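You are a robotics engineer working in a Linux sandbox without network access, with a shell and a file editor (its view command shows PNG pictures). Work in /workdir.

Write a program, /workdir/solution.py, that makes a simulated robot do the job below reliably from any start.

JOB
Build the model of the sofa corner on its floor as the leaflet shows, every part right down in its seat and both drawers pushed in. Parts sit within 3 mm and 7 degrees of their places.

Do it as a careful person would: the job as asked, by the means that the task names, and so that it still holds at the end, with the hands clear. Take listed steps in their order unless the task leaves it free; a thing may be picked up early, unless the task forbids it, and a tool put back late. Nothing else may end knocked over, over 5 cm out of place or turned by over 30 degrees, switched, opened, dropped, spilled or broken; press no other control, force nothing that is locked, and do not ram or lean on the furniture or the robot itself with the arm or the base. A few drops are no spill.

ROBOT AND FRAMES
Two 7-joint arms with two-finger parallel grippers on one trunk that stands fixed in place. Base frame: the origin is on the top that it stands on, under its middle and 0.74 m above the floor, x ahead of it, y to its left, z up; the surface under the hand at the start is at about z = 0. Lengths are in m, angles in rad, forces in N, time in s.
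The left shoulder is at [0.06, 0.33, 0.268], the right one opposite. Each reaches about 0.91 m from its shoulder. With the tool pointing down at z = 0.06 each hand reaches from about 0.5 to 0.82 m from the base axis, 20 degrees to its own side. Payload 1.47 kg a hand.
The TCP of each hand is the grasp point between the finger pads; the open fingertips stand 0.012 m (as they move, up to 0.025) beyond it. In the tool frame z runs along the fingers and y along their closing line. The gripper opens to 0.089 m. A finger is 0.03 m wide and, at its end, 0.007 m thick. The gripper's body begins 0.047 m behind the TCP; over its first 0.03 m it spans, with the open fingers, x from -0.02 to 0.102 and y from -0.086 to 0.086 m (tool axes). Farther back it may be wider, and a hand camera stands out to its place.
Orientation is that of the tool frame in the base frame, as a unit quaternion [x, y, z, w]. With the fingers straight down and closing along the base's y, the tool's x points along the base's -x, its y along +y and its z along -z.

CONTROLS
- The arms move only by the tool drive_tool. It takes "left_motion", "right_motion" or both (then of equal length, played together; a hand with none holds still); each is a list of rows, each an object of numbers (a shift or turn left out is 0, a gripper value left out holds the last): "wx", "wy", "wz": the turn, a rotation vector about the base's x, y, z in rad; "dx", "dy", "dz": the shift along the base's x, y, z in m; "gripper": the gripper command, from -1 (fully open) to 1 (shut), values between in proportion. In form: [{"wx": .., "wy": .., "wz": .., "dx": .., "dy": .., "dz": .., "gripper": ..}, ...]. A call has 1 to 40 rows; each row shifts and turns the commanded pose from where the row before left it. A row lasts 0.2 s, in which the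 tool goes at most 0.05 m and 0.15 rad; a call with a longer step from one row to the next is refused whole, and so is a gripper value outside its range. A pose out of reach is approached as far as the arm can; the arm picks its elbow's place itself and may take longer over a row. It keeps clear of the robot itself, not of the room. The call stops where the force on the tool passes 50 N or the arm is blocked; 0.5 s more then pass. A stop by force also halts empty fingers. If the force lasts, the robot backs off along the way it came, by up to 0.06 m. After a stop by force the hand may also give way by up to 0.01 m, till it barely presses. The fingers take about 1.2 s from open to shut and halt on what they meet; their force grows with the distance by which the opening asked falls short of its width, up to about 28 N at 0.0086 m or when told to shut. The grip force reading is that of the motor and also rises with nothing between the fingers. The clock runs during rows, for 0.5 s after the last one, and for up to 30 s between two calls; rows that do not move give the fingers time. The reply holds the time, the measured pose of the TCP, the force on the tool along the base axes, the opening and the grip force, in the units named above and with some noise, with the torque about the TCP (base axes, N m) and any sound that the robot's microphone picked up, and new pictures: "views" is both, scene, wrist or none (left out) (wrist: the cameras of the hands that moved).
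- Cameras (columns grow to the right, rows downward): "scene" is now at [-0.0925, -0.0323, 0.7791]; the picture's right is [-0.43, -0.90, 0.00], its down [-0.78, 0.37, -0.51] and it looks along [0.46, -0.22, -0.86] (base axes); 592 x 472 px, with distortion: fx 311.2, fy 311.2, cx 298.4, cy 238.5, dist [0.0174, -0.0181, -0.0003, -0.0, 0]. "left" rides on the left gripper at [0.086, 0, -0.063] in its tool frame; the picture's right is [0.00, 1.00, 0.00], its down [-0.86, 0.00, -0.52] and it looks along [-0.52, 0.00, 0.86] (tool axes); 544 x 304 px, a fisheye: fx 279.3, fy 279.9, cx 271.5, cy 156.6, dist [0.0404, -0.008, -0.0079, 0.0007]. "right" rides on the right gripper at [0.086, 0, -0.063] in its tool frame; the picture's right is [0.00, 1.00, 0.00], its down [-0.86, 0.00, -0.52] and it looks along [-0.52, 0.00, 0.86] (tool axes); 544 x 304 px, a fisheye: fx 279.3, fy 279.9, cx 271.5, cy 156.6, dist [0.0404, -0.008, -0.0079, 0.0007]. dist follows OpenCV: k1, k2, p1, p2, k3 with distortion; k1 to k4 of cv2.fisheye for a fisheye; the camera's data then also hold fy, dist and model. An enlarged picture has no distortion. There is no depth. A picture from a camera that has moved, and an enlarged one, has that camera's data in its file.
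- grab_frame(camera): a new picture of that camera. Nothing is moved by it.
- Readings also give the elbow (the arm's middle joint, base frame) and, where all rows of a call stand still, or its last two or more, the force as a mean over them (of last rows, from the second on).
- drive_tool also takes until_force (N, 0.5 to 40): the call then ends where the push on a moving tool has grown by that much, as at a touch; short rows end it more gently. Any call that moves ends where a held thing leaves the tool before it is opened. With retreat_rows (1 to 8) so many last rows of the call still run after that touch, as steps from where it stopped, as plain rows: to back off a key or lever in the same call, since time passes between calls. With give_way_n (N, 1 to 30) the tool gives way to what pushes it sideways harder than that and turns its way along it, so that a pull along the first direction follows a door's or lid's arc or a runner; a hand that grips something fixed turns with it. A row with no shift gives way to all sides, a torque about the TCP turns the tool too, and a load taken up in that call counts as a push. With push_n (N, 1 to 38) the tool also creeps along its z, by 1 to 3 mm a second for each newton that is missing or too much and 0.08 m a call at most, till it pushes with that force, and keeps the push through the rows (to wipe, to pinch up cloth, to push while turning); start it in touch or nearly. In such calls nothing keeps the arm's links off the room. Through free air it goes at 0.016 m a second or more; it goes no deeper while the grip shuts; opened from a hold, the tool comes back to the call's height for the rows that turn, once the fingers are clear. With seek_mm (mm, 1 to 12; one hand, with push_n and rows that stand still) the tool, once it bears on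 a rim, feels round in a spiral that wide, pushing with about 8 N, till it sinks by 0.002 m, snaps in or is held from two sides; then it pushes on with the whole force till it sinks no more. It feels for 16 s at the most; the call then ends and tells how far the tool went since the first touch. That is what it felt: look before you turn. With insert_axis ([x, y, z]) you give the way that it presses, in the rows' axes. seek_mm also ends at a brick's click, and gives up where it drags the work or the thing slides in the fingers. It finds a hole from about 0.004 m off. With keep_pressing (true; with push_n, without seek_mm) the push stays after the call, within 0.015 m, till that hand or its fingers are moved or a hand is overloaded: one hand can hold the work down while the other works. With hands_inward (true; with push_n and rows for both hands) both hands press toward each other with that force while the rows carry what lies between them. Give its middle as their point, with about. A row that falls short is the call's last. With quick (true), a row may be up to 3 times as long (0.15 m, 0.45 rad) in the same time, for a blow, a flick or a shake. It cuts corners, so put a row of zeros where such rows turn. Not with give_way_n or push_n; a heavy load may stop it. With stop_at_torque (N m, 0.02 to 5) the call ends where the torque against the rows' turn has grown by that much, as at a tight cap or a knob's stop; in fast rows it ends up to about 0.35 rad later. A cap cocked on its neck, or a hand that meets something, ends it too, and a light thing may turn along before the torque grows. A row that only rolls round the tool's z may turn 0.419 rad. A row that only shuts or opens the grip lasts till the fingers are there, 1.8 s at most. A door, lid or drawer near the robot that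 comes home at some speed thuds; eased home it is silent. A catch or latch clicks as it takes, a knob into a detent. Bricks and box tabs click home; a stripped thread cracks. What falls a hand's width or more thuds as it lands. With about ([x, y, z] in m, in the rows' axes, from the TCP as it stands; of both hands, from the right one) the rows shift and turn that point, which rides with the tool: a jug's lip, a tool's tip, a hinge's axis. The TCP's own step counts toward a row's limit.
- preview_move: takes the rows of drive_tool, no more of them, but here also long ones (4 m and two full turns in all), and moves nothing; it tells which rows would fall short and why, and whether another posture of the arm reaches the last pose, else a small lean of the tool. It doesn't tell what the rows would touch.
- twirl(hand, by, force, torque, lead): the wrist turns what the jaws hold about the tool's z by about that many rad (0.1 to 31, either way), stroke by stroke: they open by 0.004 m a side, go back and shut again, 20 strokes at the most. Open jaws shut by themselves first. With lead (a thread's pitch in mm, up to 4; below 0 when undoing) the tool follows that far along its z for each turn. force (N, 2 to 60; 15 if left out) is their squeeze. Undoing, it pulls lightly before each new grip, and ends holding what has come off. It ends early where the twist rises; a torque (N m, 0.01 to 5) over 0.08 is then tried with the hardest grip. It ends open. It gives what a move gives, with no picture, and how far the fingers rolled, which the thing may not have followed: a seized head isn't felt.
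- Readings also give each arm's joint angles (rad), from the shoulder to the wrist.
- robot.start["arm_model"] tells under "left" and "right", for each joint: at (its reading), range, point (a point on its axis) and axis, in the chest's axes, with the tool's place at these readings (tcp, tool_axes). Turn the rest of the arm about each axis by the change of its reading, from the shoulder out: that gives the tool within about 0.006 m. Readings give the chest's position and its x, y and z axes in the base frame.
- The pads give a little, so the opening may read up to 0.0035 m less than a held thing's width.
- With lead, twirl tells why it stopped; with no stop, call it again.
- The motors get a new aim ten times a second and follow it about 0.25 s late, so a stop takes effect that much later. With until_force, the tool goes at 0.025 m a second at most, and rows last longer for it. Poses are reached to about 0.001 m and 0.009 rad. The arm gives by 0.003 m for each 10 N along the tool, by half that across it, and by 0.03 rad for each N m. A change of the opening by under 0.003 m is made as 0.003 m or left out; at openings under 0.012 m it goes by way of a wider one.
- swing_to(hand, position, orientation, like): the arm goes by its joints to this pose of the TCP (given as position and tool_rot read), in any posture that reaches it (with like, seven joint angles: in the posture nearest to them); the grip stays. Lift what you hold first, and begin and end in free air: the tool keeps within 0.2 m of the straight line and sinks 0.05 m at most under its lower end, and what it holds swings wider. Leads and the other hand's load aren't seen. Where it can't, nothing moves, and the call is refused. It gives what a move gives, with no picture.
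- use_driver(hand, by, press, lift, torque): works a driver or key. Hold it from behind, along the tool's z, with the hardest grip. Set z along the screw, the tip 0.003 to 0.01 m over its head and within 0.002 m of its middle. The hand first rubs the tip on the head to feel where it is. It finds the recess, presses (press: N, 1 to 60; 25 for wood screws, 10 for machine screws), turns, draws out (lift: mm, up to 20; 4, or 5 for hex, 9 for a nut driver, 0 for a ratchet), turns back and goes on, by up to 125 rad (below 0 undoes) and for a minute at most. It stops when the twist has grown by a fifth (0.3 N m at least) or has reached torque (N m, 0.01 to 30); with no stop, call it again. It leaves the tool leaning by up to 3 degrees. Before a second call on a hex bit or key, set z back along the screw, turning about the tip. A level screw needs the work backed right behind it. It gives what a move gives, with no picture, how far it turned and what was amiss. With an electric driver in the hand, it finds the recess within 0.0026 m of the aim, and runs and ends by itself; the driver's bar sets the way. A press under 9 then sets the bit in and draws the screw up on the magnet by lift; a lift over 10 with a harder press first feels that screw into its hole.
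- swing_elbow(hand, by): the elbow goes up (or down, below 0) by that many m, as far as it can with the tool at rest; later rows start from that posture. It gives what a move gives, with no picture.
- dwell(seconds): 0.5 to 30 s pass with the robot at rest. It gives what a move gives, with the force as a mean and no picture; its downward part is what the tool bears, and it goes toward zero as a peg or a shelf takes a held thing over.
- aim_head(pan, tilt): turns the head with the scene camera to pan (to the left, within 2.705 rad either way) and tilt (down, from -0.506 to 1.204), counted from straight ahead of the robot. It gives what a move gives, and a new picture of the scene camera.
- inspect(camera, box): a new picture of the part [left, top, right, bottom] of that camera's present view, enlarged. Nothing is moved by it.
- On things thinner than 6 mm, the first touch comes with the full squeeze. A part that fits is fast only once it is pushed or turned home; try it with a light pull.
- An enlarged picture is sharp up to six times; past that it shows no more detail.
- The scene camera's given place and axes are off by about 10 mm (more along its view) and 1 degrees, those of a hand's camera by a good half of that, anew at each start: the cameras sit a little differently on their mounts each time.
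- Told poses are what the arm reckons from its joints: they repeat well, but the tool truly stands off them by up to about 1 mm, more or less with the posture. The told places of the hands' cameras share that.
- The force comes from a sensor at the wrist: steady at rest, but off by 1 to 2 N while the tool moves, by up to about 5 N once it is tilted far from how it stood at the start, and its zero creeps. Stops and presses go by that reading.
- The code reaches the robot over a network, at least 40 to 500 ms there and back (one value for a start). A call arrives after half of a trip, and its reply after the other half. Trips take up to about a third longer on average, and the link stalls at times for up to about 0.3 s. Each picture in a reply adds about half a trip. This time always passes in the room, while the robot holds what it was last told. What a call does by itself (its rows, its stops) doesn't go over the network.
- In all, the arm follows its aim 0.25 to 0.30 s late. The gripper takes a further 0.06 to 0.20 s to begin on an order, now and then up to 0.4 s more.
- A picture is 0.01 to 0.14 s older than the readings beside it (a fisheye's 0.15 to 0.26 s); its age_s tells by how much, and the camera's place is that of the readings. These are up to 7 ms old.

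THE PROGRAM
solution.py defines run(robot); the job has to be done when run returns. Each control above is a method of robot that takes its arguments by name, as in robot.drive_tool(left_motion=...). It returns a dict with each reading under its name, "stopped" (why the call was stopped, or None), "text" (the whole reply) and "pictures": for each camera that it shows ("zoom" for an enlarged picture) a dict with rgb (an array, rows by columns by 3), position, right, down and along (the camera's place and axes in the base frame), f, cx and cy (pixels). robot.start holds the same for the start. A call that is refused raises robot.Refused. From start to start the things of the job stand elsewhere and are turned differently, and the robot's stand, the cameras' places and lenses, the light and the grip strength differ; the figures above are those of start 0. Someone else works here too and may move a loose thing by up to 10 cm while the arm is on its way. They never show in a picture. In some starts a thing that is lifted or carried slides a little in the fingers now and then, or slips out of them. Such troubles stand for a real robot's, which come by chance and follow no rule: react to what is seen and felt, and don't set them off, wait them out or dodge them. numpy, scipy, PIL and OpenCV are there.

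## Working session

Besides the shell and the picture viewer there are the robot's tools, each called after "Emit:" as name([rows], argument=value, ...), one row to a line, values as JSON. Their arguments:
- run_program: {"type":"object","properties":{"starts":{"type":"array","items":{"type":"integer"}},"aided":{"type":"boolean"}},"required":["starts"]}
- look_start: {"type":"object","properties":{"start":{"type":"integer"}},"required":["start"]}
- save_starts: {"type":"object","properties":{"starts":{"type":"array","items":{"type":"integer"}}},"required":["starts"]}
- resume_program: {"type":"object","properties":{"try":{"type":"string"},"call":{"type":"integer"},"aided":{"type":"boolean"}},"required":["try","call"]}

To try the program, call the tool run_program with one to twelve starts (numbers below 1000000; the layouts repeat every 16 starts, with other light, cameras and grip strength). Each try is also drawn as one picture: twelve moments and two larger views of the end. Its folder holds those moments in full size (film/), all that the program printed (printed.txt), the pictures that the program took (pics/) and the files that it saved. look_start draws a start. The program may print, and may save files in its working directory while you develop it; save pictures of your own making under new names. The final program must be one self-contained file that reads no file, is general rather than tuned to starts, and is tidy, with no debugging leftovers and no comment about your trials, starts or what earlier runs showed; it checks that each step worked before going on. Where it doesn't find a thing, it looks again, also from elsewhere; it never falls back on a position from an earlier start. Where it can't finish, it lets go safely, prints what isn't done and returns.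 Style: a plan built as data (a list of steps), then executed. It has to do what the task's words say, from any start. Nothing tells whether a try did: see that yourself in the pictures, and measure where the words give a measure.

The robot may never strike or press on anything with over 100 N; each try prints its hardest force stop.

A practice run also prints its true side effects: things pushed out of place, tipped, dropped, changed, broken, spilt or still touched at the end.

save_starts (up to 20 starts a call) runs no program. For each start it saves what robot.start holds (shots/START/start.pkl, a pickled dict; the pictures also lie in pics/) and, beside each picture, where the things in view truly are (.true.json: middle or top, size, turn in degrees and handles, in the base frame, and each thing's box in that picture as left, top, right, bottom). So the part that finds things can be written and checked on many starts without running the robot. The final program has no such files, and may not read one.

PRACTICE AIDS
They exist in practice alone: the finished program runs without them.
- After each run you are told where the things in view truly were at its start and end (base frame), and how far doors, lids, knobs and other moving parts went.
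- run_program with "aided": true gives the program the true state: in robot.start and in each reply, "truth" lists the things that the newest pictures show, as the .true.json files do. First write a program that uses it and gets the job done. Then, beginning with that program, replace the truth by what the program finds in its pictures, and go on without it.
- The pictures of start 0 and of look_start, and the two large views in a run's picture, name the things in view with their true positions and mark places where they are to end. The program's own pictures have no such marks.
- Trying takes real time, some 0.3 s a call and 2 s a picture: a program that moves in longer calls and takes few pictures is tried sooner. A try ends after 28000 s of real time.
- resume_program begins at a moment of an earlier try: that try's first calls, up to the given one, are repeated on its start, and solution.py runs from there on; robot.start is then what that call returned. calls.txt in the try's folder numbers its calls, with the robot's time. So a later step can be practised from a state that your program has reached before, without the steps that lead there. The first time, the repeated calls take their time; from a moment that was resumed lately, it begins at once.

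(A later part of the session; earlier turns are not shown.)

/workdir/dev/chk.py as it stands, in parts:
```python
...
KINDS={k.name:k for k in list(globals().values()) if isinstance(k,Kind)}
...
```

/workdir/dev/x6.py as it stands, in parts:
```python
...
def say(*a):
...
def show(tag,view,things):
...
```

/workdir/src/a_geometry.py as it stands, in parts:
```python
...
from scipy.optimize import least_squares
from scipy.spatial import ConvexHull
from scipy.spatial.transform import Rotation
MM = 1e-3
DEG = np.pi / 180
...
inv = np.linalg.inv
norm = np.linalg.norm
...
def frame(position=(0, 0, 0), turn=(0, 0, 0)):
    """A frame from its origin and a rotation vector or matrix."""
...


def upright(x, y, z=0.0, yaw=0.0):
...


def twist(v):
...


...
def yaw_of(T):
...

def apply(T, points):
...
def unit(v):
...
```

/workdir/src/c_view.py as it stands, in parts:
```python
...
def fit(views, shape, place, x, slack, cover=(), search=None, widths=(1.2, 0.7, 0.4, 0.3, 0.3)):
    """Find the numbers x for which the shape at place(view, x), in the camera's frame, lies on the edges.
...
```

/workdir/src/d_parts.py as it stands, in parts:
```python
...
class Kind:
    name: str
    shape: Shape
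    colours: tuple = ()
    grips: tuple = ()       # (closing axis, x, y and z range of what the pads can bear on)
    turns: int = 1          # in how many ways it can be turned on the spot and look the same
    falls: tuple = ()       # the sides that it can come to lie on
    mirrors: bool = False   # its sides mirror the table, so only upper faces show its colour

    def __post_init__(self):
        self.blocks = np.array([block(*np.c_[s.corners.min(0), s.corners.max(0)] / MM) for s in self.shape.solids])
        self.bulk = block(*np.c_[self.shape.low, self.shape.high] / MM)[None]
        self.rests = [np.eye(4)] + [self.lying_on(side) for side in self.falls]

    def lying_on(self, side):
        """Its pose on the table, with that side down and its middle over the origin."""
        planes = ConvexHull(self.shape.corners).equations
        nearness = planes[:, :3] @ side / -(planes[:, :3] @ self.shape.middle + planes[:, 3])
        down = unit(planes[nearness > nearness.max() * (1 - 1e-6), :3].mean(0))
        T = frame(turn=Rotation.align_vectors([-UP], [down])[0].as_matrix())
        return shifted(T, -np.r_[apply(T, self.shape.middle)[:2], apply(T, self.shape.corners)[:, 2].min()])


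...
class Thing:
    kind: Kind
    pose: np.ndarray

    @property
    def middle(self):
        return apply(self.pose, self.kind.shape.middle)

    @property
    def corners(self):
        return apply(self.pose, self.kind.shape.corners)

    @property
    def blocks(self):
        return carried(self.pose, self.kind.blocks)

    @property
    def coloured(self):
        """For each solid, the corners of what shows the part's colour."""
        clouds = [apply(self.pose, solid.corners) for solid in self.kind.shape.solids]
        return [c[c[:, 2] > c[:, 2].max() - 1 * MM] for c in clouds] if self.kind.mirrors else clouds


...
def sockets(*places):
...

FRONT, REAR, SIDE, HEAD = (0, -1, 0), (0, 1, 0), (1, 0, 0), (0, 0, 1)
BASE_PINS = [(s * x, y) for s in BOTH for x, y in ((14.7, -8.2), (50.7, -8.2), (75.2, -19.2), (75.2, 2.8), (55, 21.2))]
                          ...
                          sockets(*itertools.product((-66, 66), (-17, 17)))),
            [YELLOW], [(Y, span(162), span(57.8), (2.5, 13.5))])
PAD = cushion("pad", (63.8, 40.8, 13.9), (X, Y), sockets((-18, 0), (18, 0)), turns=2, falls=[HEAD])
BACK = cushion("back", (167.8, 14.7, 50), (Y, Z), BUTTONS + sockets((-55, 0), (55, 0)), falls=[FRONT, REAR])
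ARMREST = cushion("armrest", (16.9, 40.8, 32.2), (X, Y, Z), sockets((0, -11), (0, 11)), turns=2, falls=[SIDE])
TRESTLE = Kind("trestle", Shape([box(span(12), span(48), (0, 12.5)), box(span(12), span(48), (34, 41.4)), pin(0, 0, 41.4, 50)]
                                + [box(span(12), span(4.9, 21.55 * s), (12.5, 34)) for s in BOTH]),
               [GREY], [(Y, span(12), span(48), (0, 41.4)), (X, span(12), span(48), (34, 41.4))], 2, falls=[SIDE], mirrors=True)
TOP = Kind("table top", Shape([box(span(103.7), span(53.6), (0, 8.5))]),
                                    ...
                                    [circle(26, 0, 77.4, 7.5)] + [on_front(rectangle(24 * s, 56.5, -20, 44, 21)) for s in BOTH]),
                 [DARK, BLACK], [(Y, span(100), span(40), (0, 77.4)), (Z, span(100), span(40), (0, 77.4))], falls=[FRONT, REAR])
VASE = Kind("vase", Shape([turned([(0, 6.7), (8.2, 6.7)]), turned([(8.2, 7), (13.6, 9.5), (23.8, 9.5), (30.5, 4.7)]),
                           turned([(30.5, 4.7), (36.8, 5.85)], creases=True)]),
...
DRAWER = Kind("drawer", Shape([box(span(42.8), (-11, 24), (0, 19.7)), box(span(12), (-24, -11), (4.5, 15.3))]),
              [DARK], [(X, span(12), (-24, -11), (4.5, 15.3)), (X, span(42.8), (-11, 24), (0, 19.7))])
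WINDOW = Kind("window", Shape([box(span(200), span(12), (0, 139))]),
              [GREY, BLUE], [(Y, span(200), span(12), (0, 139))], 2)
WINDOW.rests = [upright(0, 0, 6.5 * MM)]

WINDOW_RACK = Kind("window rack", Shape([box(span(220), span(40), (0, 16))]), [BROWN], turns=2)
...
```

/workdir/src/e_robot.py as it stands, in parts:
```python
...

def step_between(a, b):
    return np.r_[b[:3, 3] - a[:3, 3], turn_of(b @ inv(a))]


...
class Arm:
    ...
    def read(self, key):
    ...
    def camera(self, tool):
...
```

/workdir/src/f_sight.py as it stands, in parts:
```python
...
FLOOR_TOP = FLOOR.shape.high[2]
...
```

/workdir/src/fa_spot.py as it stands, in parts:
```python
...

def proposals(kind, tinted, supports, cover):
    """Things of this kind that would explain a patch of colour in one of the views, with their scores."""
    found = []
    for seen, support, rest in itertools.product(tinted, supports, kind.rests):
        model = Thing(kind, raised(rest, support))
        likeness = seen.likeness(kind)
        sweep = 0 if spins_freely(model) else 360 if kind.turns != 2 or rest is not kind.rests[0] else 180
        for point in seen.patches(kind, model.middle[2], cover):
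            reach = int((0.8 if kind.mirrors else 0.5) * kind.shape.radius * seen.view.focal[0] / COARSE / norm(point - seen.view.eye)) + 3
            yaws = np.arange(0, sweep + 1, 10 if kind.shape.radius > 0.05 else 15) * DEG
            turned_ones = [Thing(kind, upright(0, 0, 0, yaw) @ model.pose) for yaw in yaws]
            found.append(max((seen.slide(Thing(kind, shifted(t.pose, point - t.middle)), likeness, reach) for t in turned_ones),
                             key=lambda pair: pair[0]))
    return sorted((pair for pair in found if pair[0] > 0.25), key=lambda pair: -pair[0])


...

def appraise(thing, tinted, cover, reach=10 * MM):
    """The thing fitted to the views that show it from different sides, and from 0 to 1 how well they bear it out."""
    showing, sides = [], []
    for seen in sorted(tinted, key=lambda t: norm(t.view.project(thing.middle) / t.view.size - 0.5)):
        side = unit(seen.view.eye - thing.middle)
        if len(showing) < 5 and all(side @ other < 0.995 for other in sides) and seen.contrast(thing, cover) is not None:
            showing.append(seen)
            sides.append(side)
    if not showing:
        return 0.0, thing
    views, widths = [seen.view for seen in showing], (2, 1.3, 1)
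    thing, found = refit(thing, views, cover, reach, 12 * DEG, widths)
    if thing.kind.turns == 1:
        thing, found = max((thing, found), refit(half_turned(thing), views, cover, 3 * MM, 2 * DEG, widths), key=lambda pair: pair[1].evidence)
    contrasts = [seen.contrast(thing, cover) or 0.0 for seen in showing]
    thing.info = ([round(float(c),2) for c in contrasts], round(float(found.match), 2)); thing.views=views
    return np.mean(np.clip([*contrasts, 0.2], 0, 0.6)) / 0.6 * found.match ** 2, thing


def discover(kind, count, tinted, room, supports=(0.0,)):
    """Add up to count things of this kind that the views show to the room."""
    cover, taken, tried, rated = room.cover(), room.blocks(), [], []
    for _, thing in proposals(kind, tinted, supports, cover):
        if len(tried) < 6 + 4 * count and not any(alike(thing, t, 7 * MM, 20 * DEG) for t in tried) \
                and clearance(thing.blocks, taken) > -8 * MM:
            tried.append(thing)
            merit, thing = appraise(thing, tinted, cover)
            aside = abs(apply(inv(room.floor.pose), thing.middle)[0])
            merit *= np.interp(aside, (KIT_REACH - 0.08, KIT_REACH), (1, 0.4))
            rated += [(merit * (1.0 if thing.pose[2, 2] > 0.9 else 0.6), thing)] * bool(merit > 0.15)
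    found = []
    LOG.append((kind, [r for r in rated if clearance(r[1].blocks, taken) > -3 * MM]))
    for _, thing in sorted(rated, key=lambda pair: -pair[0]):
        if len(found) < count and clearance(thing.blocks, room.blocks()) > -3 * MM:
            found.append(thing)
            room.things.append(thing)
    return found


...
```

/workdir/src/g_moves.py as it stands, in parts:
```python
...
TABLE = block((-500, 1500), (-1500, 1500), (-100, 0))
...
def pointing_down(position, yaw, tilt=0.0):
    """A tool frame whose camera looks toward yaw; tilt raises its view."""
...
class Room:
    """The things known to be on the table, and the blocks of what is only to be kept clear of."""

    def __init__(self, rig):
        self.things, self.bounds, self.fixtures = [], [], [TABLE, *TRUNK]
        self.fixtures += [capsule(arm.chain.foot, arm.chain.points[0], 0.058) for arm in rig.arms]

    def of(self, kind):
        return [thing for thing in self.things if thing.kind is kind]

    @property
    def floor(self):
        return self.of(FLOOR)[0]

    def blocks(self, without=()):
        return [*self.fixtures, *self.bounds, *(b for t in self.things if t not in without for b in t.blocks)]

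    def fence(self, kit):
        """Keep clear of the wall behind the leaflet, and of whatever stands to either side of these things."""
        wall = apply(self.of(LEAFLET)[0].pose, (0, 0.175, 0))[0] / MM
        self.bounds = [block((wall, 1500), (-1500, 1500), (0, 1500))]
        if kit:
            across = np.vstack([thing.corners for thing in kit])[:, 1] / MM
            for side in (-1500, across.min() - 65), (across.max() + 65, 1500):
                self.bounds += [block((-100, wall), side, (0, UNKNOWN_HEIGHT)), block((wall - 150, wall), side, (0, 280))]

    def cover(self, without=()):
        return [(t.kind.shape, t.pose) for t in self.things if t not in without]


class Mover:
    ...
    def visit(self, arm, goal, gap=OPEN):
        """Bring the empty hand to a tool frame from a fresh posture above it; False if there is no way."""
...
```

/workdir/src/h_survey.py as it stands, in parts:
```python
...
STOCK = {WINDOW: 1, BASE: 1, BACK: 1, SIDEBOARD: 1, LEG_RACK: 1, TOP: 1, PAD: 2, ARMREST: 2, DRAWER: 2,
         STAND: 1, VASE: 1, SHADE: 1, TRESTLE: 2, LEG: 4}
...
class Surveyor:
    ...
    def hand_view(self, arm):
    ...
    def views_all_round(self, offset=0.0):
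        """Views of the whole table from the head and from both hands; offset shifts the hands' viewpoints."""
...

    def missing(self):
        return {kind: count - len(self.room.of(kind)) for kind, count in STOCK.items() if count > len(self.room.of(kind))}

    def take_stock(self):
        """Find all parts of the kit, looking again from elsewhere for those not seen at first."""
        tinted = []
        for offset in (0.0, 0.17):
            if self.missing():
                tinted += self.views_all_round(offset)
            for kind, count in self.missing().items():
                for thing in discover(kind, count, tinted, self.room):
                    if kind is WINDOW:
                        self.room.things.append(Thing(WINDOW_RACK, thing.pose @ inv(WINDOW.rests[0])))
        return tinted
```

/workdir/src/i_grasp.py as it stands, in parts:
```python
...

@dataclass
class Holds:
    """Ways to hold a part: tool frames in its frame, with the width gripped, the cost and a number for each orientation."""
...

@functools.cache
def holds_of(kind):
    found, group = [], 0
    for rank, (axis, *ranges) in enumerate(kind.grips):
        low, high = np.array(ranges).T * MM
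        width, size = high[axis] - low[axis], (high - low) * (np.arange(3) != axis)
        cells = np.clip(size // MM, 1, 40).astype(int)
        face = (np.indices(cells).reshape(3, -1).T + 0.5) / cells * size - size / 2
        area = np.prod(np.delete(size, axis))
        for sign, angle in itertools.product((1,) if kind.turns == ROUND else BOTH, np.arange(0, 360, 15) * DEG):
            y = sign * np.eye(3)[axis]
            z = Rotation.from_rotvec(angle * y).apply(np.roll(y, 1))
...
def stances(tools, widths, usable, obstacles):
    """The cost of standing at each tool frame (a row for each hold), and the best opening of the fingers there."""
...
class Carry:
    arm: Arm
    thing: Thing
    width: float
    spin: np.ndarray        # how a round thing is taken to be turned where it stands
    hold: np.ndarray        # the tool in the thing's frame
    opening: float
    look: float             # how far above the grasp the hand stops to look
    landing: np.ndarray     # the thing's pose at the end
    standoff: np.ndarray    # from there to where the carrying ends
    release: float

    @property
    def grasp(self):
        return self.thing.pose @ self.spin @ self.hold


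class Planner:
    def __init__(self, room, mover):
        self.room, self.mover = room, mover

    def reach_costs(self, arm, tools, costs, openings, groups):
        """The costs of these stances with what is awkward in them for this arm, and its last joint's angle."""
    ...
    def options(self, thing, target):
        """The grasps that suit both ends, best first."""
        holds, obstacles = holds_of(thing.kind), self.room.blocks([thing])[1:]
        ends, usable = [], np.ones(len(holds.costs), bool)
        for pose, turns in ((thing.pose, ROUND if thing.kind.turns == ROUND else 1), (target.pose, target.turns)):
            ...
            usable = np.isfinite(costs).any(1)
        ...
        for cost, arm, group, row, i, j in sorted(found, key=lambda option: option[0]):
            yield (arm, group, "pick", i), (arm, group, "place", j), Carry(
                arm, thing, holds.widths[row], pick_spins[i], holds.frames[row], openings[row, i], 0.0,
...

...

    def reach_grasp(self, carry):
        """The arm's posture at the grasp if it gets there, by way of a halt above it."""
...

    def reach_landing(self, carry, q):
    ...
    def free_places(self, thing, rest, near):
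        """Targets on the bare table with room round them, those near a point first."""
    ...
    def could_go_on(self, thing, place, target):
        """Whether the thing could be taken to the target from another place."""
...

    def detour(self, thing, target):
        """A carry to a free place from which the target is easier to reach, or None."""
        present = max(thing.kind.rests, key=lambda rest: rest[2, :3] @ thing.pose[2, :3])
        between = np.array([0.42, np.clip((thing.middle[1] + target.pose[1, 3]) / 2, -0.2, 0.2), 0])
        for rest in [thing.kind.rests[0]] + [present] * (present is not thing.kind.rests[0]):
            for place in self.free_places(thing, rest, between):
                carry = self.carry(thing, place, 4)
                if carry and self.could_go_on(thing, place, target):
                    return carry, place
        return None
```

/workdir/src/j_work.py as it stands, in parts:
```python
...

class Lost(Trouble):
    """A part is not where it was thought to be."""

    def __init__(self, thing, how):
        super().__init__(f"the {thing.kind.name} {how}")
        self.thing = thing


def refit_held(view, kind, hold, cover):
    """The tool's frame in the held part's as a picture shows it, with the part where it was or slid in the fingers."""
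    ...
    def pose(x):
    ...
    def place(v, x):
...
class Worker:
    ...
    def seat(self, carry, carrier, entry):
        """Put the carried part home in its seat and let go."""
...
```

```bash
cd /workdir && cat dev/x6.py dev/build.py dev/lib.py dev/p1.py dev/d2.py dev/mont.py; ls runs | tail -20; ls runs/020_start4 | head -80
```

```text
import pickle,time,base64,zlib
LOG=[]
np.set_printoptions(precision=2,suppress=True,linewidth=170)
OUT=open('log.txt','w')
def say(*a):
    OUT.write(' '.join(f'{x:.2f}' if isinstance(x,float) else str(x) for x in a)+'\n'); OUT.flush()
SHOTS=[0]
def show(tag,view,things):
    im=view.rgb[...,::-1].copy()
    for t in things:
        e=Edges(view,t.kind.shape,inv(view.T)@t.pose,0.001)
        for p,k in zip(e.pixels,e.kind): cv2.circle(im,tuple(map(int,np.round(p))),1,[(0,0,255),(255,0,0),(0,255,0)][k],-1)
    SHOTS[0]+=1; name=f's{SHOTS[0]:03d}_{tag}_{things[0].kind.name.replace(" ","")}'
    cv2.imwrite(name+'.jpg',im[::-1,::-1])
    pickle.dump(dict(view=dict({n:x for n,x in view.__dict__.items() if n not in('cover','_smooth')},cover=[([s.corners for s in sh.solids],P) for sh,P in view.cover]),
        things=[(t.kind.name,t.pose) for t in things],room=[(t.kind.name,t.pose) for t in ROOM[0].things]),open(name+'.pkl','wb'))
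ROOM=[None]
def run(robot):
    t0=time.time()
    rig=Rig(robot); room=Room(rig); mv=Mover(rig,room); sv=Surveyor(rig,room,mv); pl=Planner(room,mv); wk=Worker(room,mv); ROOM[0]=room
    sv.find_floor(); sv.calibrate_hands(); sv.calibrate_head()
    sv.take_stock(); room.fence(room.things)
    print('missing',{k.name:c for k,c in sv.missing().items()},round(time.time()-t0),'s')
    placed=[]
    for st in PLAN:
        car=room.of(st.carrier)[0]
        for attempt in range(5):
            tg=Target(car.pose@frame(np.array(st.seat)*MM),st.kind.turns,car.pose[:3,:3]@np.array(st.travel)*MM)
            cands=[t for t in room.of(st.kind) if t not in placed]
            say('==',st.name,attempt,'t',rig.reading['time_s'],round(time.time()-t0))
            try:
                c=next((c for c in (pl.carry(t,tg) for t in cands) if c),None)
                if c:
                    wk.pick(c); wk.bring(c); wk.seat(c,car,tg.entry); placed.append(c.thing); break
                d=next((d for d in (pl.detour(t,tg) for t in cands) if d),None)
                if not d: print('no plan',st.name); break
                wk.pick(d[0]); wk.bring(d[0]); wk.set_down(d[0])
            except Lost as e:
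                print(st.name,e); say('LOST',e); return
            except Trouble as e:
                print(st.name,e); say('TROUBLE',e)
    mv.park_both(); rig.turn_head(float(np.arctan2(room.floor.middle[1],0.45)),HEAD_TILT); rig.picture(room.floor.middle,3)
    print(round(time.time()-t0),'s')
# usage: build.py [extra files...]  -> solution.py = src/*.py + extras
import sys,glob
txt=''.join(open(f).read() for f in sorted(glob.glob('/workdir/src/*.py')))
for f in sys.argv[1:]: txt+='\n\n'+open(f).read()
open('/workdir/solution.py','w').write(txt); print(len(txt.splitlines()),'lines')
import glob,pickle,json,sys,time
for _f in sorted(glob.glob('/workdir/src/*.py')): exec(compile(open(_f).read(),_f,'exec'))
np.set_printoptions(precision=2,suppress=True,linewidth=170)
def overlay(view,items,scale=1,img=None,crop=None):
    im=(view.rgb[...,::-1] if img is None else img).copy()
    if scale!=1: im=cv2.resize(im,None,fx=scale,fy=scale,interpolation=cv2.INTER_CUBIC)
    for shape,T in items:
        e=Edges(view,shape,inv(view.T)@T,0.001)
        for p,k in zip(e.pixels,e.kind):
            q=np.round((p+0.5)*scale-0.5).astype(int); cv2.circle(im,tuple(map(int,q)),1 if scale>1 else 0,[(0,0,255),(255,0,0),(0,255,0)][k],-1)
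    if crop is not None:
        px=(view.project(apply(items[0][1],items[0][0].corners))*scale); lo=np.maximum(px.min(0)-crop,0).astype(int); hi=(px.max(0)+crop).astype(int)
        im=im[lo[1]:hi[1],lo[0]:hi[0]]
    return im
def sheet(ims,cols,out='pics/m.png',cell=None,rot=True,labels=None):
    ims=[np.ascontiguousarray(i[::-1,::-1] if rot else i) for i in ims]
    if cell: ims=[cv2.resize(i,None,fx=cell/max(i.shape[:2]),fy=cell/max(i.shape[:2]),interpolation=cv2.INTER_AREA if cell<max(i.shape[:2]) else cv2.INTER_CUBIC) for i in ims]
    H=max(i.shape[0] for i in ims); W=max(i.shape[1] for i in ims); M=np.zeros((-(-len(ims)//cols)*H,cols*W,3),np.uint8)
    for k,i in enumerate(ims):
        if labels: cv2.putText(i,str(labels[k]),(3,14),0,0.45,(0,0,255),1)
        M[k//cols*H:k//cols*H+i.shape[0],k%cols*W:k%cols*W+i.shape[1]]=i
    cv2.imwrite(out,M)
# offline planning of the whole job
exec(open('/workdir/dev/d2.py').read())
def setup(n):
    rig=Rig(FakeRobot(n)); room=Room(rig); room.things=[Thing(KINDS[k],P) for k,P in pickle.load(open(f'/workdir/dev/set/room{n}.pkl','rb'))]
    room.fence([t for t in room.things])
    for a in rig.arms: a.table_tint=0
    mv=Mover(rig,room); return rig,room,mv,Planner(room,mv)
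def tilt(T):
    return np.copysign(np.arccos(np.clip(-T[2,2],-1,1)),T[2,0])/DEG
def desc(c):
    return f'{c.arm.name[0].upper()} w{c.width*1e3:.0f} t{tilt(c.grasp):.0f}/{tilt(c.landing@c.hold):.0f} m{(c.opening-c.width)*500:.0f}/{(c.release-c.width)*500:.0f} h{apply(c.hold,(0,0,fingertip(c.width))).__mul__(1e3).round().astype(int).tolist()} so{norm(c.standoff)*1e3:.0f}'
if __name__=='__main__':
  verbose='v' in sys.argv
  for n in [int(a) for a in sys.argv[1:] if a!='v']:
    rig,room,mv,pl=setup(n); placed=[]; t0=time.time(); out=[]
    for st in PLAN:
        car=room.of(st.carrier)[0]; t1=time.time()
        tg=Target(car.pose@frame(np.array(st.seat)*MM),st.kind.turns,car.pose[:3,:3]@np.array(st.travel)*MM)
        cands=[t for t in room.of(st.kind) if t not in placed]; c=None; how=''
        for th in cands:
            c=pl.carry(th,tg)
            if c: break
        if not c:
            for th in cands:
                d=pl.detour(th,tg)
                if d: how=f'DETOUR {th.middle[:2].round(2)} {desc(d[0])} to {d[1].pose[:2,3].round(2)} '; th.pose=d[1].pose; c=pl.carry(th,tg); break
        if not c: how=f'FAIL {th.middle[:2].round(3)}'; th.pose=tg.pose
        else: how+=desc(c); th.pose=c.landing
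        placed.append(th)
        odd=not c or 'DETOUR' in how or ' t0/0 m9' not in how.replace('-0','0')
        if verbose or odd: print('  ',n,st.name,how,f'{time.time()-t1:.1f}s')
    print(n,'done',round(time.time()-t0),'s')
# offline access to survey2.pkl
exec(open('/workdir/dev/chk.py').read().split("if __name__")[0])
LOG=[]
class FakeRobot:
    class Refused(Exception): pass
    def __init__(s,n): s.start=pickle.load(open(f'/workdir/shots/{n%16}/start.pkl','rb'))
def load2(n,views=True):
    o=pickle.load(open(latest(n),'rb'))
    rig=Rig(FakeRobot(n)); room=Room(rig); room.things=[Thing(KINDS[k],P) for k,P in o['room']]
    T=[]
    if views:
        for d in o['views']:
            v=View.__new__(View); v.__dict__.update(d); v._smooth=None
            v.cover=[(Shape([Solid(c/MM,outlined=False) for c in cs]),P) for cs,P in d['cover']]
            k=0 if 'tool' not in d else 1+int(norm(v.eye[:2]-rig.arms[1].chain.foot[:2])<norm(v.eye[:2]-rig.arms[0].chain.foot[:2]))
            T.append(Tinted(v,o['tint'][k]))
    return rig,room,T
import sys,cv2,numpy as np
# usage: mont.py out cols scale [rot] files...
out,cols,sc=sys.argv[1],int(sys.argv[2]),float(sys.argv[3]); fs=sys.argv[4:]
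rot=False
if fs[0]=='rot': rot=True; fs=fs[1:]
ims=[cv2.imread(f) for f in fs]
if rot: ims=[i[::-1,::-1].copy() for i in ims]
H=max(i.shape[0] for i in ims); W=max(i.shape[1] for i in ims)
rows=-(-len(ims)//cols); M=np.zeros((rows*H,cols*W,3),np.uint8)
for k,i in enumerate(ims):
    cv2.putText(i,fs[k].split('/')[-1][:-4],(3,14),0,0.45,(0,0,255),1)
    M[k//cols*H:k//cols*H+i.shape[0],k%cols*W:k%cols*W+i.shape[1]]=i
if sc!=1: M=cv2.resize(M,None,fx=sc,fy=sc,interpolation=cv2.INTER_AREA if sc<1 else cv2.INTER_CUBIC)
cv2.imwrite(out,M)
015_start9
016_start7
017_start5
017_start9
018_start0
018_start1
018_start2
018_start3
018_start4
018_start6
018_start7
019_start10
019_start11
019_start12
019_start13
019_start14
019_start15
019_start8
020_start4
020_start9
calls.txt
film
film.png
log.txt
pics
printed.txt
s001_look_leg.jpg
s001_look_leg.pkl
s002_grip_leg.jpg
s002_grip_leg.pkl
s003_seat_leg.jpg
s003_seat_leg.pkl
s004_after_leg.jpg
s004_after_leg.pkl
s005_look_leg.jpg
s005_look_leg.pkl
s006_grip_leg.jpg
s006_grip_leg.pkl
s007_seat_leg.jpg
s007_seat_leg.pkl
s008_after_leg.jpg
s008_after_leg.pkl
s009_look_leg.jpg
s009_look_leg.pkl
s010_grip_leg.jpg
s010_grip_leg.pkl
s011_seat_leg.jpg
s011_seat_leg.pkl
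s012_after_leg.jpg
s012_after_leg.pkl
s013_look_leg.jpg
s013_look_leg.pkl
s014_grip_leg.jpg
s014_grip_leg.pkl
s015_seat_leg.jpg
s015_seat_leg.pkl
s016_after_leg.jpg
s016_after_leg.pkl
s017_look_base.jpg
s017_look_base.pkl
solution.py
```

```bash
cd /workdir && cat runs/020_start9/log.txt; cat runs/020_start9/printed.txt; tail -30 runs/020_start9/calls.txt | cut -c1-220
```

```text
== rear left leg 0 t 181.30 140
look leg [-0.18  0.51  0.  ] -0.00 0.94 1.00
grip 12.40 13.00 [ 0.01 -0.14 -0.  ] 0.00 0.97 0.65
held leg still [-0.02 -0.07  0.01  0.21 -0.28  0.03] 0.56 moved [-0.07 -0.07 -1.69  0.21 -8.46 -0.01] 0.98
floor [-0.18 -0.    0.21  0.2   0.11  0.75] [0.28 0.13 0.3 ] 1.00 0.30
insert None short -1.11 off [ 0.01 -0.08 -1.11  5.17  3.53  0.14] [-0.9  1.9  4.4]
after [-0.07 -0.5  -1.34 -3.14  2.61  0.51] 0.95 0.74
== rear right leg 0 t 243.10 160
look leg [-0.16  1.05  0.  ] 0.00 0.91 1.00
grip 12.80 13.00 [-0.12  0.42 -0.03] -0.00 0.88 0.68
held leg still [ 0.07 -0.05  0.06  0.33 -0.44 -0.13] 0.94 moved [-0.03 -0.03  0.4   0.96 -2.89 -0.15] 0.92
floor [-0.43 -0.27  0.07  0.09 -0.16  1.14] [0.21 0.24 0.41] 0.98 0.38
insert stopped in row 13 (left hand): the force on the tool changed by as much as was asked; the commanded pose now lies on the row's line, as far along as the tool got short -0.27 off [ 0.2  -0.45 -0.27 -3.73  0.43  5.  ] [-0.3  0.5  1. ]
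after [ 0.27 -0.29 -1.21  5.46  1.86  0.34] 0.96 0.78
== front left leg 0 t 274.40 173
look leg [ 0.02 -0.72  0.  ] -0.00 0.93 1.00
grip 12.80 13.00 [ 0.03 -0.05 -0.  ] 0.00 0.98 0.67
held leg still [ 0.   -0.06  0.09 -0.43 -1.11 -0.03] 0.97 moved [-0.08 -0.07  0.29 -1.16 -8.79 -0.05] 0.97
floor [-0.34  0.13 -0.06  0.27  0.23  1.54] [0.18 0.18 0.24] 1.00 0.30
insert stopped in row 13 (left hand): the force on the tool changed by as much as was asked; the commanded pose now lies on the row's line, as far along as the tool got short -0.52 off [ 0.47 -0.51 -0.52 -0.23 -0.33 -1.6 ] [-0.1  0.2  0.6]
after [-0.27  0.22 -1.33  5.47  1.6   0.71] 0.97 0.74
== front right leg 0 t 306.00 187
look leg [0.17 0.71 0.  ] -0.00 0.90 1.00
grip 12.40 13.00 [-0.67  0.4   0.18] 0.00 0.77 0.63
held leg still [-0.04  0.04 -0.03  0.13 -0.54 -0.11] 0.82 moved [ -0.03   0.04   0.77   0.45 -33.86  -0.11] 0.84
floor [ 0.16  0.01  0.3  -0.49  0.47  2.72] [0.19 0.15 0.23] 0.99 0.50
insert stopped in row 13 (right hand): the force on the tool changed by as much as was asked; the commanded pose now lies on the row's line, as far along as the tool got short -0.36 off [ 0.19 -0.27 -0.36  1.55  5.49  0.14] [-0.1 -0.1  1.2]
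after [-0.03 -0.74 -1.57 -1.24  0.57  0.35] 0.98 0.67
== sofa base 0 t 341.00 201
look base [ 1.15 -0.87  0.  ] -0.11 0.99 1.00
grip 58.00 57.80 [ 0.31 -0.34  0.  ] 0.13 0.99 0.69
held base still [ 0.22  0.34 -0.07 -0.22 -1.38 -4.82] 0.39 moved [-0.22 -0.02  7.26  0.75  4.21 -1.27] 0.98
floor [ 0.67  0.27  0.21 -0.18 -0.02  0.79] [0.37 0.2  0.35] 1.00 0.45
insert stopped in row 11 (right hand): the force on the tool changed by as much as was asked; the commanded pose now lies on the row's line, as far along as the tool got short -1.17 off [ 0.59 -0.09 -1.17  1.08 -0.89  3.68] [-0.2 -0.3  1.6]
after [ 0.3   0.52 -0.74 -4.12  2.73  4.07] 0.99 1.00
== left seat pad 0 t 370.80 211
look pad [ 0.74 -0.86 -0.  ] -0.14 0.99 1.00
grip 40.80 40.80 [ 0.36  0.66 -0.  ] 0.25 0.99 0.66
held pad still [ 0.01 -0.05  0.01  0.05 -0.21 -0.44] 0.19 moved [  0.43  -0.07   4.63  -0.1  -58.71  -0.61] 0.96
floor [ 0.51 -0.08  0.12 -0.33  0.26 -0.65] [0.27 0.18 0.33] 1.00 0.63
carrier [-0.3   0.34 -0.29 -0.05  0.17  5.13] [0.19 0.15 0.31] 0.97 0.62
insert stopped in row 12 (right hand): the force on the tool changed by as much as was asked; the commanded pose now lies on the row's line, as far along as the tool got short -0.14 off [ 0.58 -0.04 -0.14 -2.15  0.18  3.91] [-0.3  0.1  1.4]
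after [-0.26  0.09  0.16  3.16  0.85  7.29] 0.97 1.00
== right seat pad 0 t 398.80 222
look pad [ 0.88 -1.67  0.  ] -0.06 0.99 1.00
grip 40.80 40.80 [ 0.11  0.34 -0.  ] -0.06 0.99 0.67
held pad still [ 0.15 -0.01  0.14 -0.11  0.65  0.4 ] 0.38 moved [ 0.12 -0.08  3.27  0.64 27.08  0.98] 0.96
floor [ 0.41  0.17  0.24 -0.25  0.41 -0.05] [0.26 0.16 0.31] 1.00 0.58
carrier [-0.09  0.04 -0.01 -0.01 -0.02  1.56] [0.42 0.18 0.4 ] 0.99 0.22
insert None short -1.06 off [ 0.67  0.12 -1.06 -1.03 -5.06  3.27] [-0.8 -0.1  3.1]
after [ 0.13 -0.46 -0.03  0.03 -2.88  4.48] 0.96 0.80
== sofa back 0 t 429.10 233
look back [ 0.7  -1.06  0.  ] -0.05 0.98 1.00
grip 14.90 14.70 [-0.06 -0.48 -0.  ] 0.03 0.95 0.70
TROUBLE the right arm was stopped: stopped in row 5 (right hand): the held thing left the tool; the commanded pose is now the measured one
== sofa back 1 t 447.00 238
look back [ 5.72  1.1  -0.  ] 175.34 0.62 1.00
TROUBLE the back needs another grasp
== sofa back 2 t 454.30 241
look back [ 1.41  0.12 -0.  ] -0.01 0.55 1.00
grip 0.00 14.70 [-0.33  1.37 -0.  ] 0.04 0.70 0.44
LOST the back could not be gripped
left 5 [0.25 0.22 0.38 0.18 0.17]
right 6 [0.69 0.64 0.37 0.25 0.36 0.31]
missing {} 140 s
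sofa back the right arm was stopped: stopped in row 5 (right hand): the held thing left the tool; the commanded pose is now the measured one
sofa back the back needs another grasp
sofa back the back could not be gripped
275 430.5 s preview_move
276 433.7 s drive_tool
277 435.8 s swing_to
278 436.1 s preview_move
279 439.8 s drive_tool
280 439.9 s inspect
281 441.0 s drive_tool
282 443.6 s drive_tool
283 445.1 s drive_tool
284 445.3 s inspect
285 445.6 s preview_move
286 447.0 s drive_tool
287 447.6 s preview_move
288 449.5 s drive_tool
289 451.1 s swing_to
290 451.4 s preview_move
291 454.3 s drive_tool
292 454.4 s inspect
293 455.7 s preview_move
294 457.4 s drive_tool
295 458.8 s swing_to
296 459.0 s preview_move
297 461.9 s drive_tool
298 462.1 s inspect
299 463.1 s drive_tool
300 465.8 s drive_tool
301 467.3 s drive_tool
302 467.5 s inspect
303 469.1 s drive_tool
304 470.6 s drive_tool
```

View /workdir/runs/020_start9/film.png

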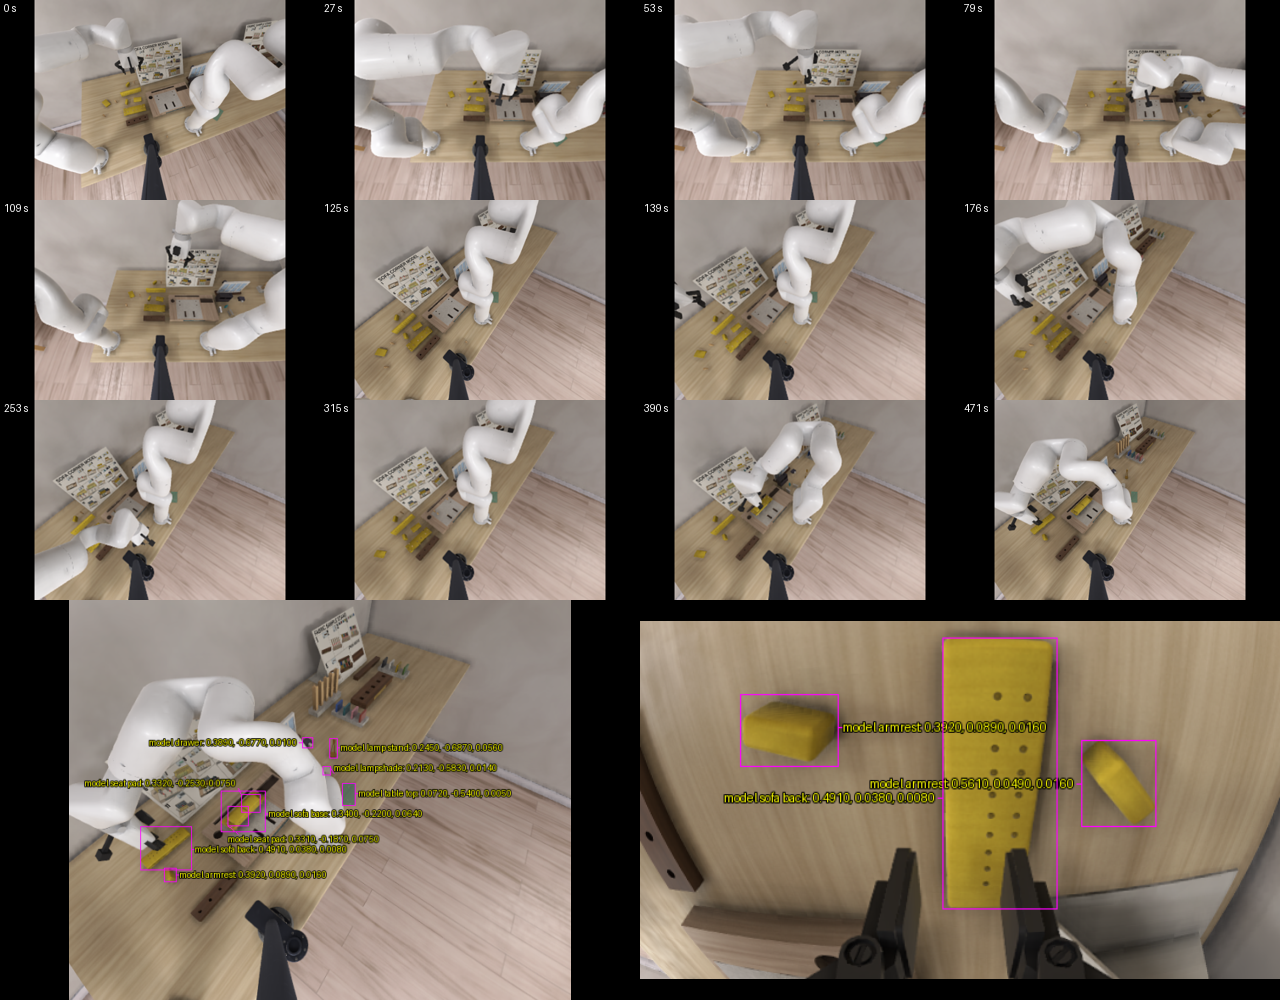

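```bash
cd /workdir && python - <<'EOF'
import re
def sub(f,a,b,c=1):
    s=open(f).read(); assert s.count(a)>=1,(f,a); open(f,'w').write(s.replace(a,b,c))

# things know whether they are in their seat
sub('src/d_parts.py','''    kind: Kind
    pose: np.ndarray

''','''    kind: Kind
    pose: np.ndarray
    seated: bool = False

''')
sub('src/e_robot.py','''def step_between(a, b):''','''class Lost(Trouble):
    """A part is not where it was thought to be."""

    def __init__(self, thing, how):
        super().__init__(f"the {thing.kind.name} {how}")
        self.thing = thing


def step_between(a, b):''')
sub('src/j_work.py','''class Lost(Trouble):
    """A part is not where it was thought to be."""

    def __init__(self, thing, how):
        super().__init__(f"the {thing.kind.name} {how}")
        self.thing = thing


''','')
sub('src/g_moves.py','''    @property
    def floor(self):''','''    def loose(self, kind):
        return [thing for thing in self.of(kind) if not thing.seated]

    @property
    def floor(self):''')
sub('src/h_survey.py','''    def missing(self):''','''    def close_views(self, place, count, height=0.2):
        """Views of a place by the hands, from different sides."""
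        found, sides = [], []
        for arm in sorted(self.mover.working_arms, key=lambda a: abs(norm((place - a.chain.foot)[:2]) - 0.4) + 0.1 * a.parked):
            bearing = np.arctan2(*(place - arm.chain.foot)[1::-1])
            for tilt, turn in itertools.product((0.0, 0.35), (0, 2.1, -2.1, 1.05, -1.05, 2.8, -2.8)):
                back = (height + 0.063) * np.tan(0.45 + tilt) - 0.086 - 0.063 * np.sin(tilt)
                tool = pointing_down(apply(upright(*place[:2], height, bearing + turn), (-back, 0, 0)), bearing + turn, tilt)
                side = unit(arm.camera(tool)[:3, 3] - place)
                if len(found) < count and all(side @ other < 0.93 for other in sides) and self.mover.visit(arm, tool):
                    found.append(self.hand_view(arm))
                    sides.append(side)
        return found

    def look_again(self, place):
        """Find the parts that have gone missing, first round the place where something happened."""
        tinted = self.close_views(place, 3)
        for thing in [t for t in self.room.things if t.kind in STOCK and not t.seated and norm(t.middle - place) < 0.15]:
            merit, _ = appraise(thing, tinted, self.room.cover([thing]), 3 * MM)
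            say("neighbour", thing.kind.name, merit)
            if 0 < merit < 0.15:
                self.room.things.remove(thing)
        self.add_missing(tinted, (0.0, FLOOR_TOP))
        for k, t in enumerate(tinted):
            show("again", t.view, [x for x in self.room.things if x.kind in STOCK and not x.seated][::-1])
        if self.missing():
            self.take_stock(tinted, (0.0, FLOOR_TOP))

    def missing(self):''')
s=open('src/h_survey.py').read()
s=s[:s.index('    def take_stock(self):')]+'''    def add_missing(self, tinted, supports):
        for kind, count in self.missing().items():
            for thing in discover(kind, count, tinted, self.room, supports):
                say("found", kind.name, thing.middle * 1e3, thing.pose[2, :3], yaw_of(thing.pose) / DEG, thing.info)
                if kind is WINDOW and not self.room.of(WINDOW_RACK):
                    self.room.things.append(Thing(WINDOW_RACK, thing.pose @ inv(WINDOW.rests[0])))

    def take_stock(self, tinted=(), supports=(0.0,)):
        """Find all parts of the kit, looking again from elsewhere for those not seen at first."""
        for offset in (0.0, 0.17):
            if self.missing():
                tinted = [*tinted, *self.views_all_round(offset)]
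                self.add_missing(tinted, supports)
        self.room.fence(self.room.things)
'''
open('src/h_survey.py','w').write(s)
EOF
grep -n "stop\|reply" runs/020_start9/calls.txt | head; sed -n 1,40p dev/chk.py
```

```text
# compare survey2.pkl rooms with truth
exec(open('/workdir/dev/data.py').read())
KINDS={k.name:k for k in list(globals().values()) if isinstance(k,Kind)}
def latest(n,name='survey2.pkl'): return sorted(glob.glob(f'/workdir/runs/*_start{n}/{name}'))[-1]
def truth(n):
    if n!=9: return dataset(n)['things']
    things=[]
    for f in glob.glob(f'/workdir/shots/{n}/pics/*.true.json'):
        for t in json.load(open(f))['things']:
            if t['name'] in NAMES and not any(x.kind is NAMES[t['name']] and norm(x.pose[:2,3]-t['centre'][:2])<0.008 for x in things):
                th=Thing(NAMES[t['name']],upright(*t['centre'][:2],max(0,t['foot_top_z'][0]),t['yaw']*DEG)); th.tilt=t['tilt']; things.append(th)
    return things
def compare(n,things):
    T=truth(n); bad=[]; errs=[]
    for t in T:
        c=[x for x in things if x.kind is t.kind]
        if not c: bad.append(f'{t.kind.name} missing'); continue
        x=min(c,key=lambda x:norm(x.middle[:2]-t.pose[:2,3])); d=norm(x.middle[:2]-t.pose[:2,3])*1e3
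        dy=0 if t.kind.turns==ROUND else wrap((yaw_of(x.pose)-yaw_of(t.pose))*t.kind.turns)/t.kind.turns/DEG
        errs.append(d)
        if d>3 or abs(dy)>4 or (x.pose[2,2]<0.9)!=(t.tilt>20): bad.append(f'{t.kind.name} d{d:.1f} yaw{dy:.0f} up{x.pose[2,2]:.1f} tilt{t.tilt}')
    odd=[f'{x.kind.name} lying {x.middle[:2].round(2)}' for x in things if x.pose[2,2]<0.9]
    print(n,len(things),'truth',len(T),'med %.1f'%np.median(errs),bad,odd)
if __name__=='__main__':
    for n in map(int,sys.argv[1:]):
        o=pickle.load(open(latest(n),'rb')); compare(n,[Thing(KINDS[k],P) for k,P in o['room']])
```

```bash
cd /workdir && python - <<'EOF'
def sub(f,a,b,c=1):
    s=open(f).read(); assert s.count(a)>=1,(f,a); open(f,'w').write(s.replace(a,b,c))
P='src/d_parts.py'
sub(P,'''    falls: tuple = ()       # the sides that it can come to lie on
''','''    falls: tuple = ()       # the sides that it readily comes to lie on
    perches: tuple = ()     # other sides that it can stand on
''')
sub(P,"for side in self.falls]","for side in (*self.falls, *self.perches)]")
sub(P,"FRONT, REAR, SIDE, HEAD = (0, -1, 0), (0, 1, 0), (1, 0, 0), (0, 0, 1)","FRONT, REAR, LEFT, RIGHT, HEAD = (0, -1, 0), (0, 1, 0), (-1, 0, 0), (1, 0, 0), (0, 0, 1)")
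sub(P,"(2.5, 13.5))])","(2.5, 13.5))], perches=[HEAD, LEFT, RIGHT])")
sub(P,"turns=2, falls=[HEAD])","turns=2, falls=[HEAD], perches=[FRONT, REAR])")
sub(P,"(55, 0)), falls=[FRONT, REAR])","(55, 0)),\n               falls=[FRONT, REAR], perches=[LEFT, RIGHT])")
sub(P,"sockets((0, -11), (0, 11)), turns=2, falls=[SIDE])","sockets((0, -11), (0, 11)),\n                  turns=2, falls=[RIGHT], perches=[FRONT, REAR, HEAD])")
sub(P,"2, falls=[SIDE], mirrors=True)","2,\n               falls=[RIGHT], perches=[FRONT], mirrors=True)")
sub(P,"(0, 77.4))], falls=[FRONT, REAR])","(0, 77.4))],\n                 falls=[FRONT, REAR], perches=[LEFT, RIGHT])")
sub(P,"(-11, 24), (0, 19.7))])\nWINDOW","(-11, 24), (0, 19.7))],\n              perches=[LEFT, RIGHT, REAR])\nWINDOW")
sub(P,"(0, 139))], 2)\nWINDOW.rests = [upright(0, 0, 6.5 * MM)]","(0, 139))], 2, perches=[FRONT])\nWINDOW.rests[0] = upright(0, 0, 6.5 * MM)")

P='src/fa_spot.py'
sub(P,'''def proposals(kind, tinted, supports, cover):
    """Things of this kind that would explain a patch of colour in one of the views, with their scores."""
    found = []
    for seen, support, rest in itertools.product(tinted, supports, kind.rests):
''','''def refit_freely(thing, views, cover, slack, widths):
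    """The thing with all six freedoms fitted, turned about its middle; and the fit."""
    centre = frame(thing.middle)

    def pose(x):
        return centre @ twist(x) @ inv(centre) @ thing.pose

    found = fit(views, thing.kind.shape, lambda v, x: inv(v.T) @ pose(x), np.zeros(6), np.repeat(slack, 3), cover, widths=widths)
    return Thing(thing.kind, pose(found.x)), found


def proposals(kind, tinted, cover, fallen):
    """Things of this kind that would explain a patch of colour in one of the views, with their scores."""
    found = []
    supports, rests = ((0.0, FLOOR_TOP), kind.rests) if fallen else ((0.0,), kind.rests[:1 + len(kind.falls)])
    for seen, support, rest in itertools.product(tinted, supports, rests):
''')
sub(P,"def appraise(thing, tinted, cover, reach=10 * MM):","def appraise(thing, tinted, cover, reach=10 * MM, fallen=False):")
sub(P,'''    contrasts = [seen''','''    if fallen and len(views) > 1 and found.match < 0.85:
        leaning, better = refit_freely(thing, views, cover, (0.01, 0.4), (5, 4, 3, 2.5, *widths))
        if better.match > found.match + 0.12:
            thing, found = leaning, better
    contrasts = [seen''')
sub(P,"def discover(kind, count, tinted, room, supports=(0.0,)):","def discover(kind, count, tinted, room, fallen=False):")
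sub(P,"proposals(kind, tinted, supports, cover):\n        if len(tried) < 6 + 4 * count","proposals(kind, tinted, cover, fallen):\n        if len(tried) < 6 + 4 * count + 10 * fallen")
sub(P,"merit, thing = appraise(thing, tinted, cover)","merit, thing = appraise(thing, tinted, cover, fallen=fallen)")
sub(P,"(1.0 if thing.pose[2, 2] > 0.9 else 0.6)","(1.0 if thing.pose[2, 2] > 0.9 or fallen else 0.6)")

P='src/h_survey.py'
sub(P,"def add_missing(self, tinted, supports):","def add_missing(self, tinted, fallen):")
sub(P,"self.room, supports):","self.room, fallen):")
sub(P,"def take_stock(self, tinted=(), supports=(0.0,)):","def take_stock(self, tinted=(), fallen=False):")
sub(P,"self.add_missing(tinted, supports)","self.add_missing(tinted, fallen)")
s=open(P).read()
a=s.index('    def look_again(self'); b=s.index('    def missing(self)')
s=s[:a]+'''    def look_again(self, lost, seat):
        """Find a part that has gone missing: in its seat, round where it was last known to be, or anywhere."""
        self.room.things.remove(lost)
        place = lost.middle * (1, 1, 0.5)
        tinted = self.close_views(place, 3)
        for thing in [t for t in self.room.things if t.kind in STOCK and not t.seated and norm(t.middle - place) < 0.15]:
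            merit, _ = appraise(thing, tinted, self.room.cover([thing]), 3 * MM)
            say("neighbour", thing.kind.name, merit)
            if 0 < merit < 0.15:
                self.room.things.remove(thing)
        if norm(seat[:3, 3] - lost.pose[:3, 3]) < 0.06:
            merit, thing = appraise(Thing(lost.kind, seat), tinted, self.room.cover(), 2 * MM, True)
            say("in seat", merit, step_between(seat, thing.pose) * 1e3)
            self.room.things += [thing] * bool(merit > 0.35)
        self.add_missing(tinted, True)
        for k, t in enumerate(tinted):
            show("again", t.view, [x for x in self.room.things if x.kind in STOCK and not x.seated][::-1])
        self.take_stock(tinted, True)

'''+s[b:]
open(P,'w').write(s)

P='src/a_geometry.py'
sub(P,"from scipy.spatial import ConvexHull","from scipy.sparse.csgraph import shortest_path\nfrom scipy.spatial import ConvexHull")

P='src/i_grasp.py'
sub(P,'''@dataclass
class Target:''','''@functools.cache
def regrips(kind):
    """For each way that a part can rest, how many carries it takes to stand it up."""
    holds = holds_of(kind)
    suits = np.array([np.isfinite(stances(rest @ holds.frames[:, None], holds.widths, holds.costs < np.inf, [TABLE])[0][:, 0])
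                      for rest in kind.rests])
    return shortest_path((suits[:, None] & suits).any(2), unweighted=True, indices=0)


@dataclass
class Target:''')
sub(P,'''    release: float

''','''    release: float
    names: tuple            # of its two ends, so that one that fails is not tried again

''')
sub(P,'''        self.room, self.mover = room, mover
''','''        self.room, self.mover = room, mover
        self.barred = set()
''')
s=open(P).read()
a=s.index('            yield (arm, group, "pick"'); b=s.index('    def reach_grasp(self')
s=s[:a]+'''            names = [(arm, holds.widths[row], *(np.round(tool[:3].ravel() * 6))) for tool in (picks[row, i], places[row, j])]
            yield Carry(arm, thing, holds.widths[row], pick_spins[i], holds.frames[row], openings[row, i], 0.0,
                        target.pose @ place_spins[j], standoff, releases[row, j], ((thing, *names[0]), names[1]))

    def carry(self, thing, target, tries=14):
        """A way to take the thing to the target in one grasp, or None."""
        barred = set()
        for carry in self.options(thing, target):
            if (barred | self.barred).isdisjoint(carry.names):
                q = self.reach_grasp(carry)
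                if q is not None and self.reach_landing(carry, q):
                    return carry
                barred.add(carry.names[q is not None])
                if len(barred) >= tries:
                    break
        return None

'''+s[b:]
a=s.index('    def detour(self')
s=s[:a]+'''    def detour(self, thing, target):
        """A carry to a free place, upright or on the way to that, from which the target is easier to reach; or None."""
        rests, steps = thing.kind.rests, regrips(thing.kind)
        present = steps[np.argmax([rest[2, :3] @ thing.pose[2, :3] for rest in rests])]
        between = np.array([0.42, np.clip((thing.middle[1] + target.pose[1, 3]) / 2, -0.2, 0.2), 0])
        for level in range(max(int(min(present, 9)) - 1, 0), int(min(present, 9)) + 1):
            fallback = None
            for place in (p for k in np.flatnonzero(steps == level) for p in self.free_places(thing, rests[k], between)):
                carry = self.carry(thing, place, 4)
                if carry and (level > 1 or self.could_go_on(thing, place, target)):
                    return carry
                fallback = fallback or carry
            if fallback:
                return fallback
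        return None
'''
open(P,'w').write(s)
EOF
sed -i 's/if d: how=f.DETOUR {th.middle\[:2\].round(2)} {desc(d\[0\])} to {d\[1\].pose\[:2,3\].round(2)} .; th.pose=d\[1\].pose;/if d: how=f"DETOUR {th.middle[:2].round(2)} {desc(d)} to {d.landing[:2,3].round(2)} "; th.pose=d.landing;/' dev/p1.py
cat > dev/q1.py <<'EOF'
exec(open('/workdir/dev/d2.py').read())
for k in KINDS.values():
    if k.grips: print(k.name, regrips(k), len(holds_of(k).costs))
EOF
python dev/q1.py; python dev/p1.py 4 9
```

```text
leg [0. 1.] 2285
base [0. 2. 1. 1.] 4176
pad [0. 2. 1. 1.] 13656
back [0. 2. 2. 1. 1.] 10040
armrest [0. 1. 1. 1. 2.] 20864
trestle [0. 1. 1.] 12894
table top [0.] 6928
lamp stand [ 0. inf] 230
lampshade [0. 1. 2.] 2360
sideboard [0. 2. 2. 1. 1.] 17648
vase [0. 1.] 2376
drawer [ 0. inf inf  1.] 8284
window [ 0. inf] 4304
   4 rear left leg L w13 t-30/-30 m9/9 h[0, -6, 25] so18 1.9s
   4 right seat pad R w41 t15/15 m9/9 h[8, 0, 8] so20 1.0s
   4 left trestle L w48 t0/0 m5/9 h[0, 0, 27] so18 1.3s
   4 right trestle DETOUR [ 0.21 -0.25] L w12 t45/45 m9/5 h[0, 22, 32] so10 to [ 0.4  -0.18] R w48 t-0/-0 m5/5 h[0, 0, 17] so18 5.2s
   4 table top L w54 t-15/-15 m9/9 h[15, 0, 6] so17 0.8s
4 done 28 s
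   9 rear left leg L w13 t-15/-15 m9/9 h[0, -2, 21] so18 1.6s
   9 front left leg L w13 t-15/-15 m9/9 h[0, -2, 21] so18 2.7s
   9 right trestle R w48 t-15/-15 m9/5 h[3, 0, 25] so18 0.9s
   9 table top R w54 t-30/-30 m9/9 h[2, 0, 10] so17 0.5s
   9 sideboard R w40 t-15/-15 m9/9 h[-36, 0, 63] so18 0.4s
9 done 17 s
```

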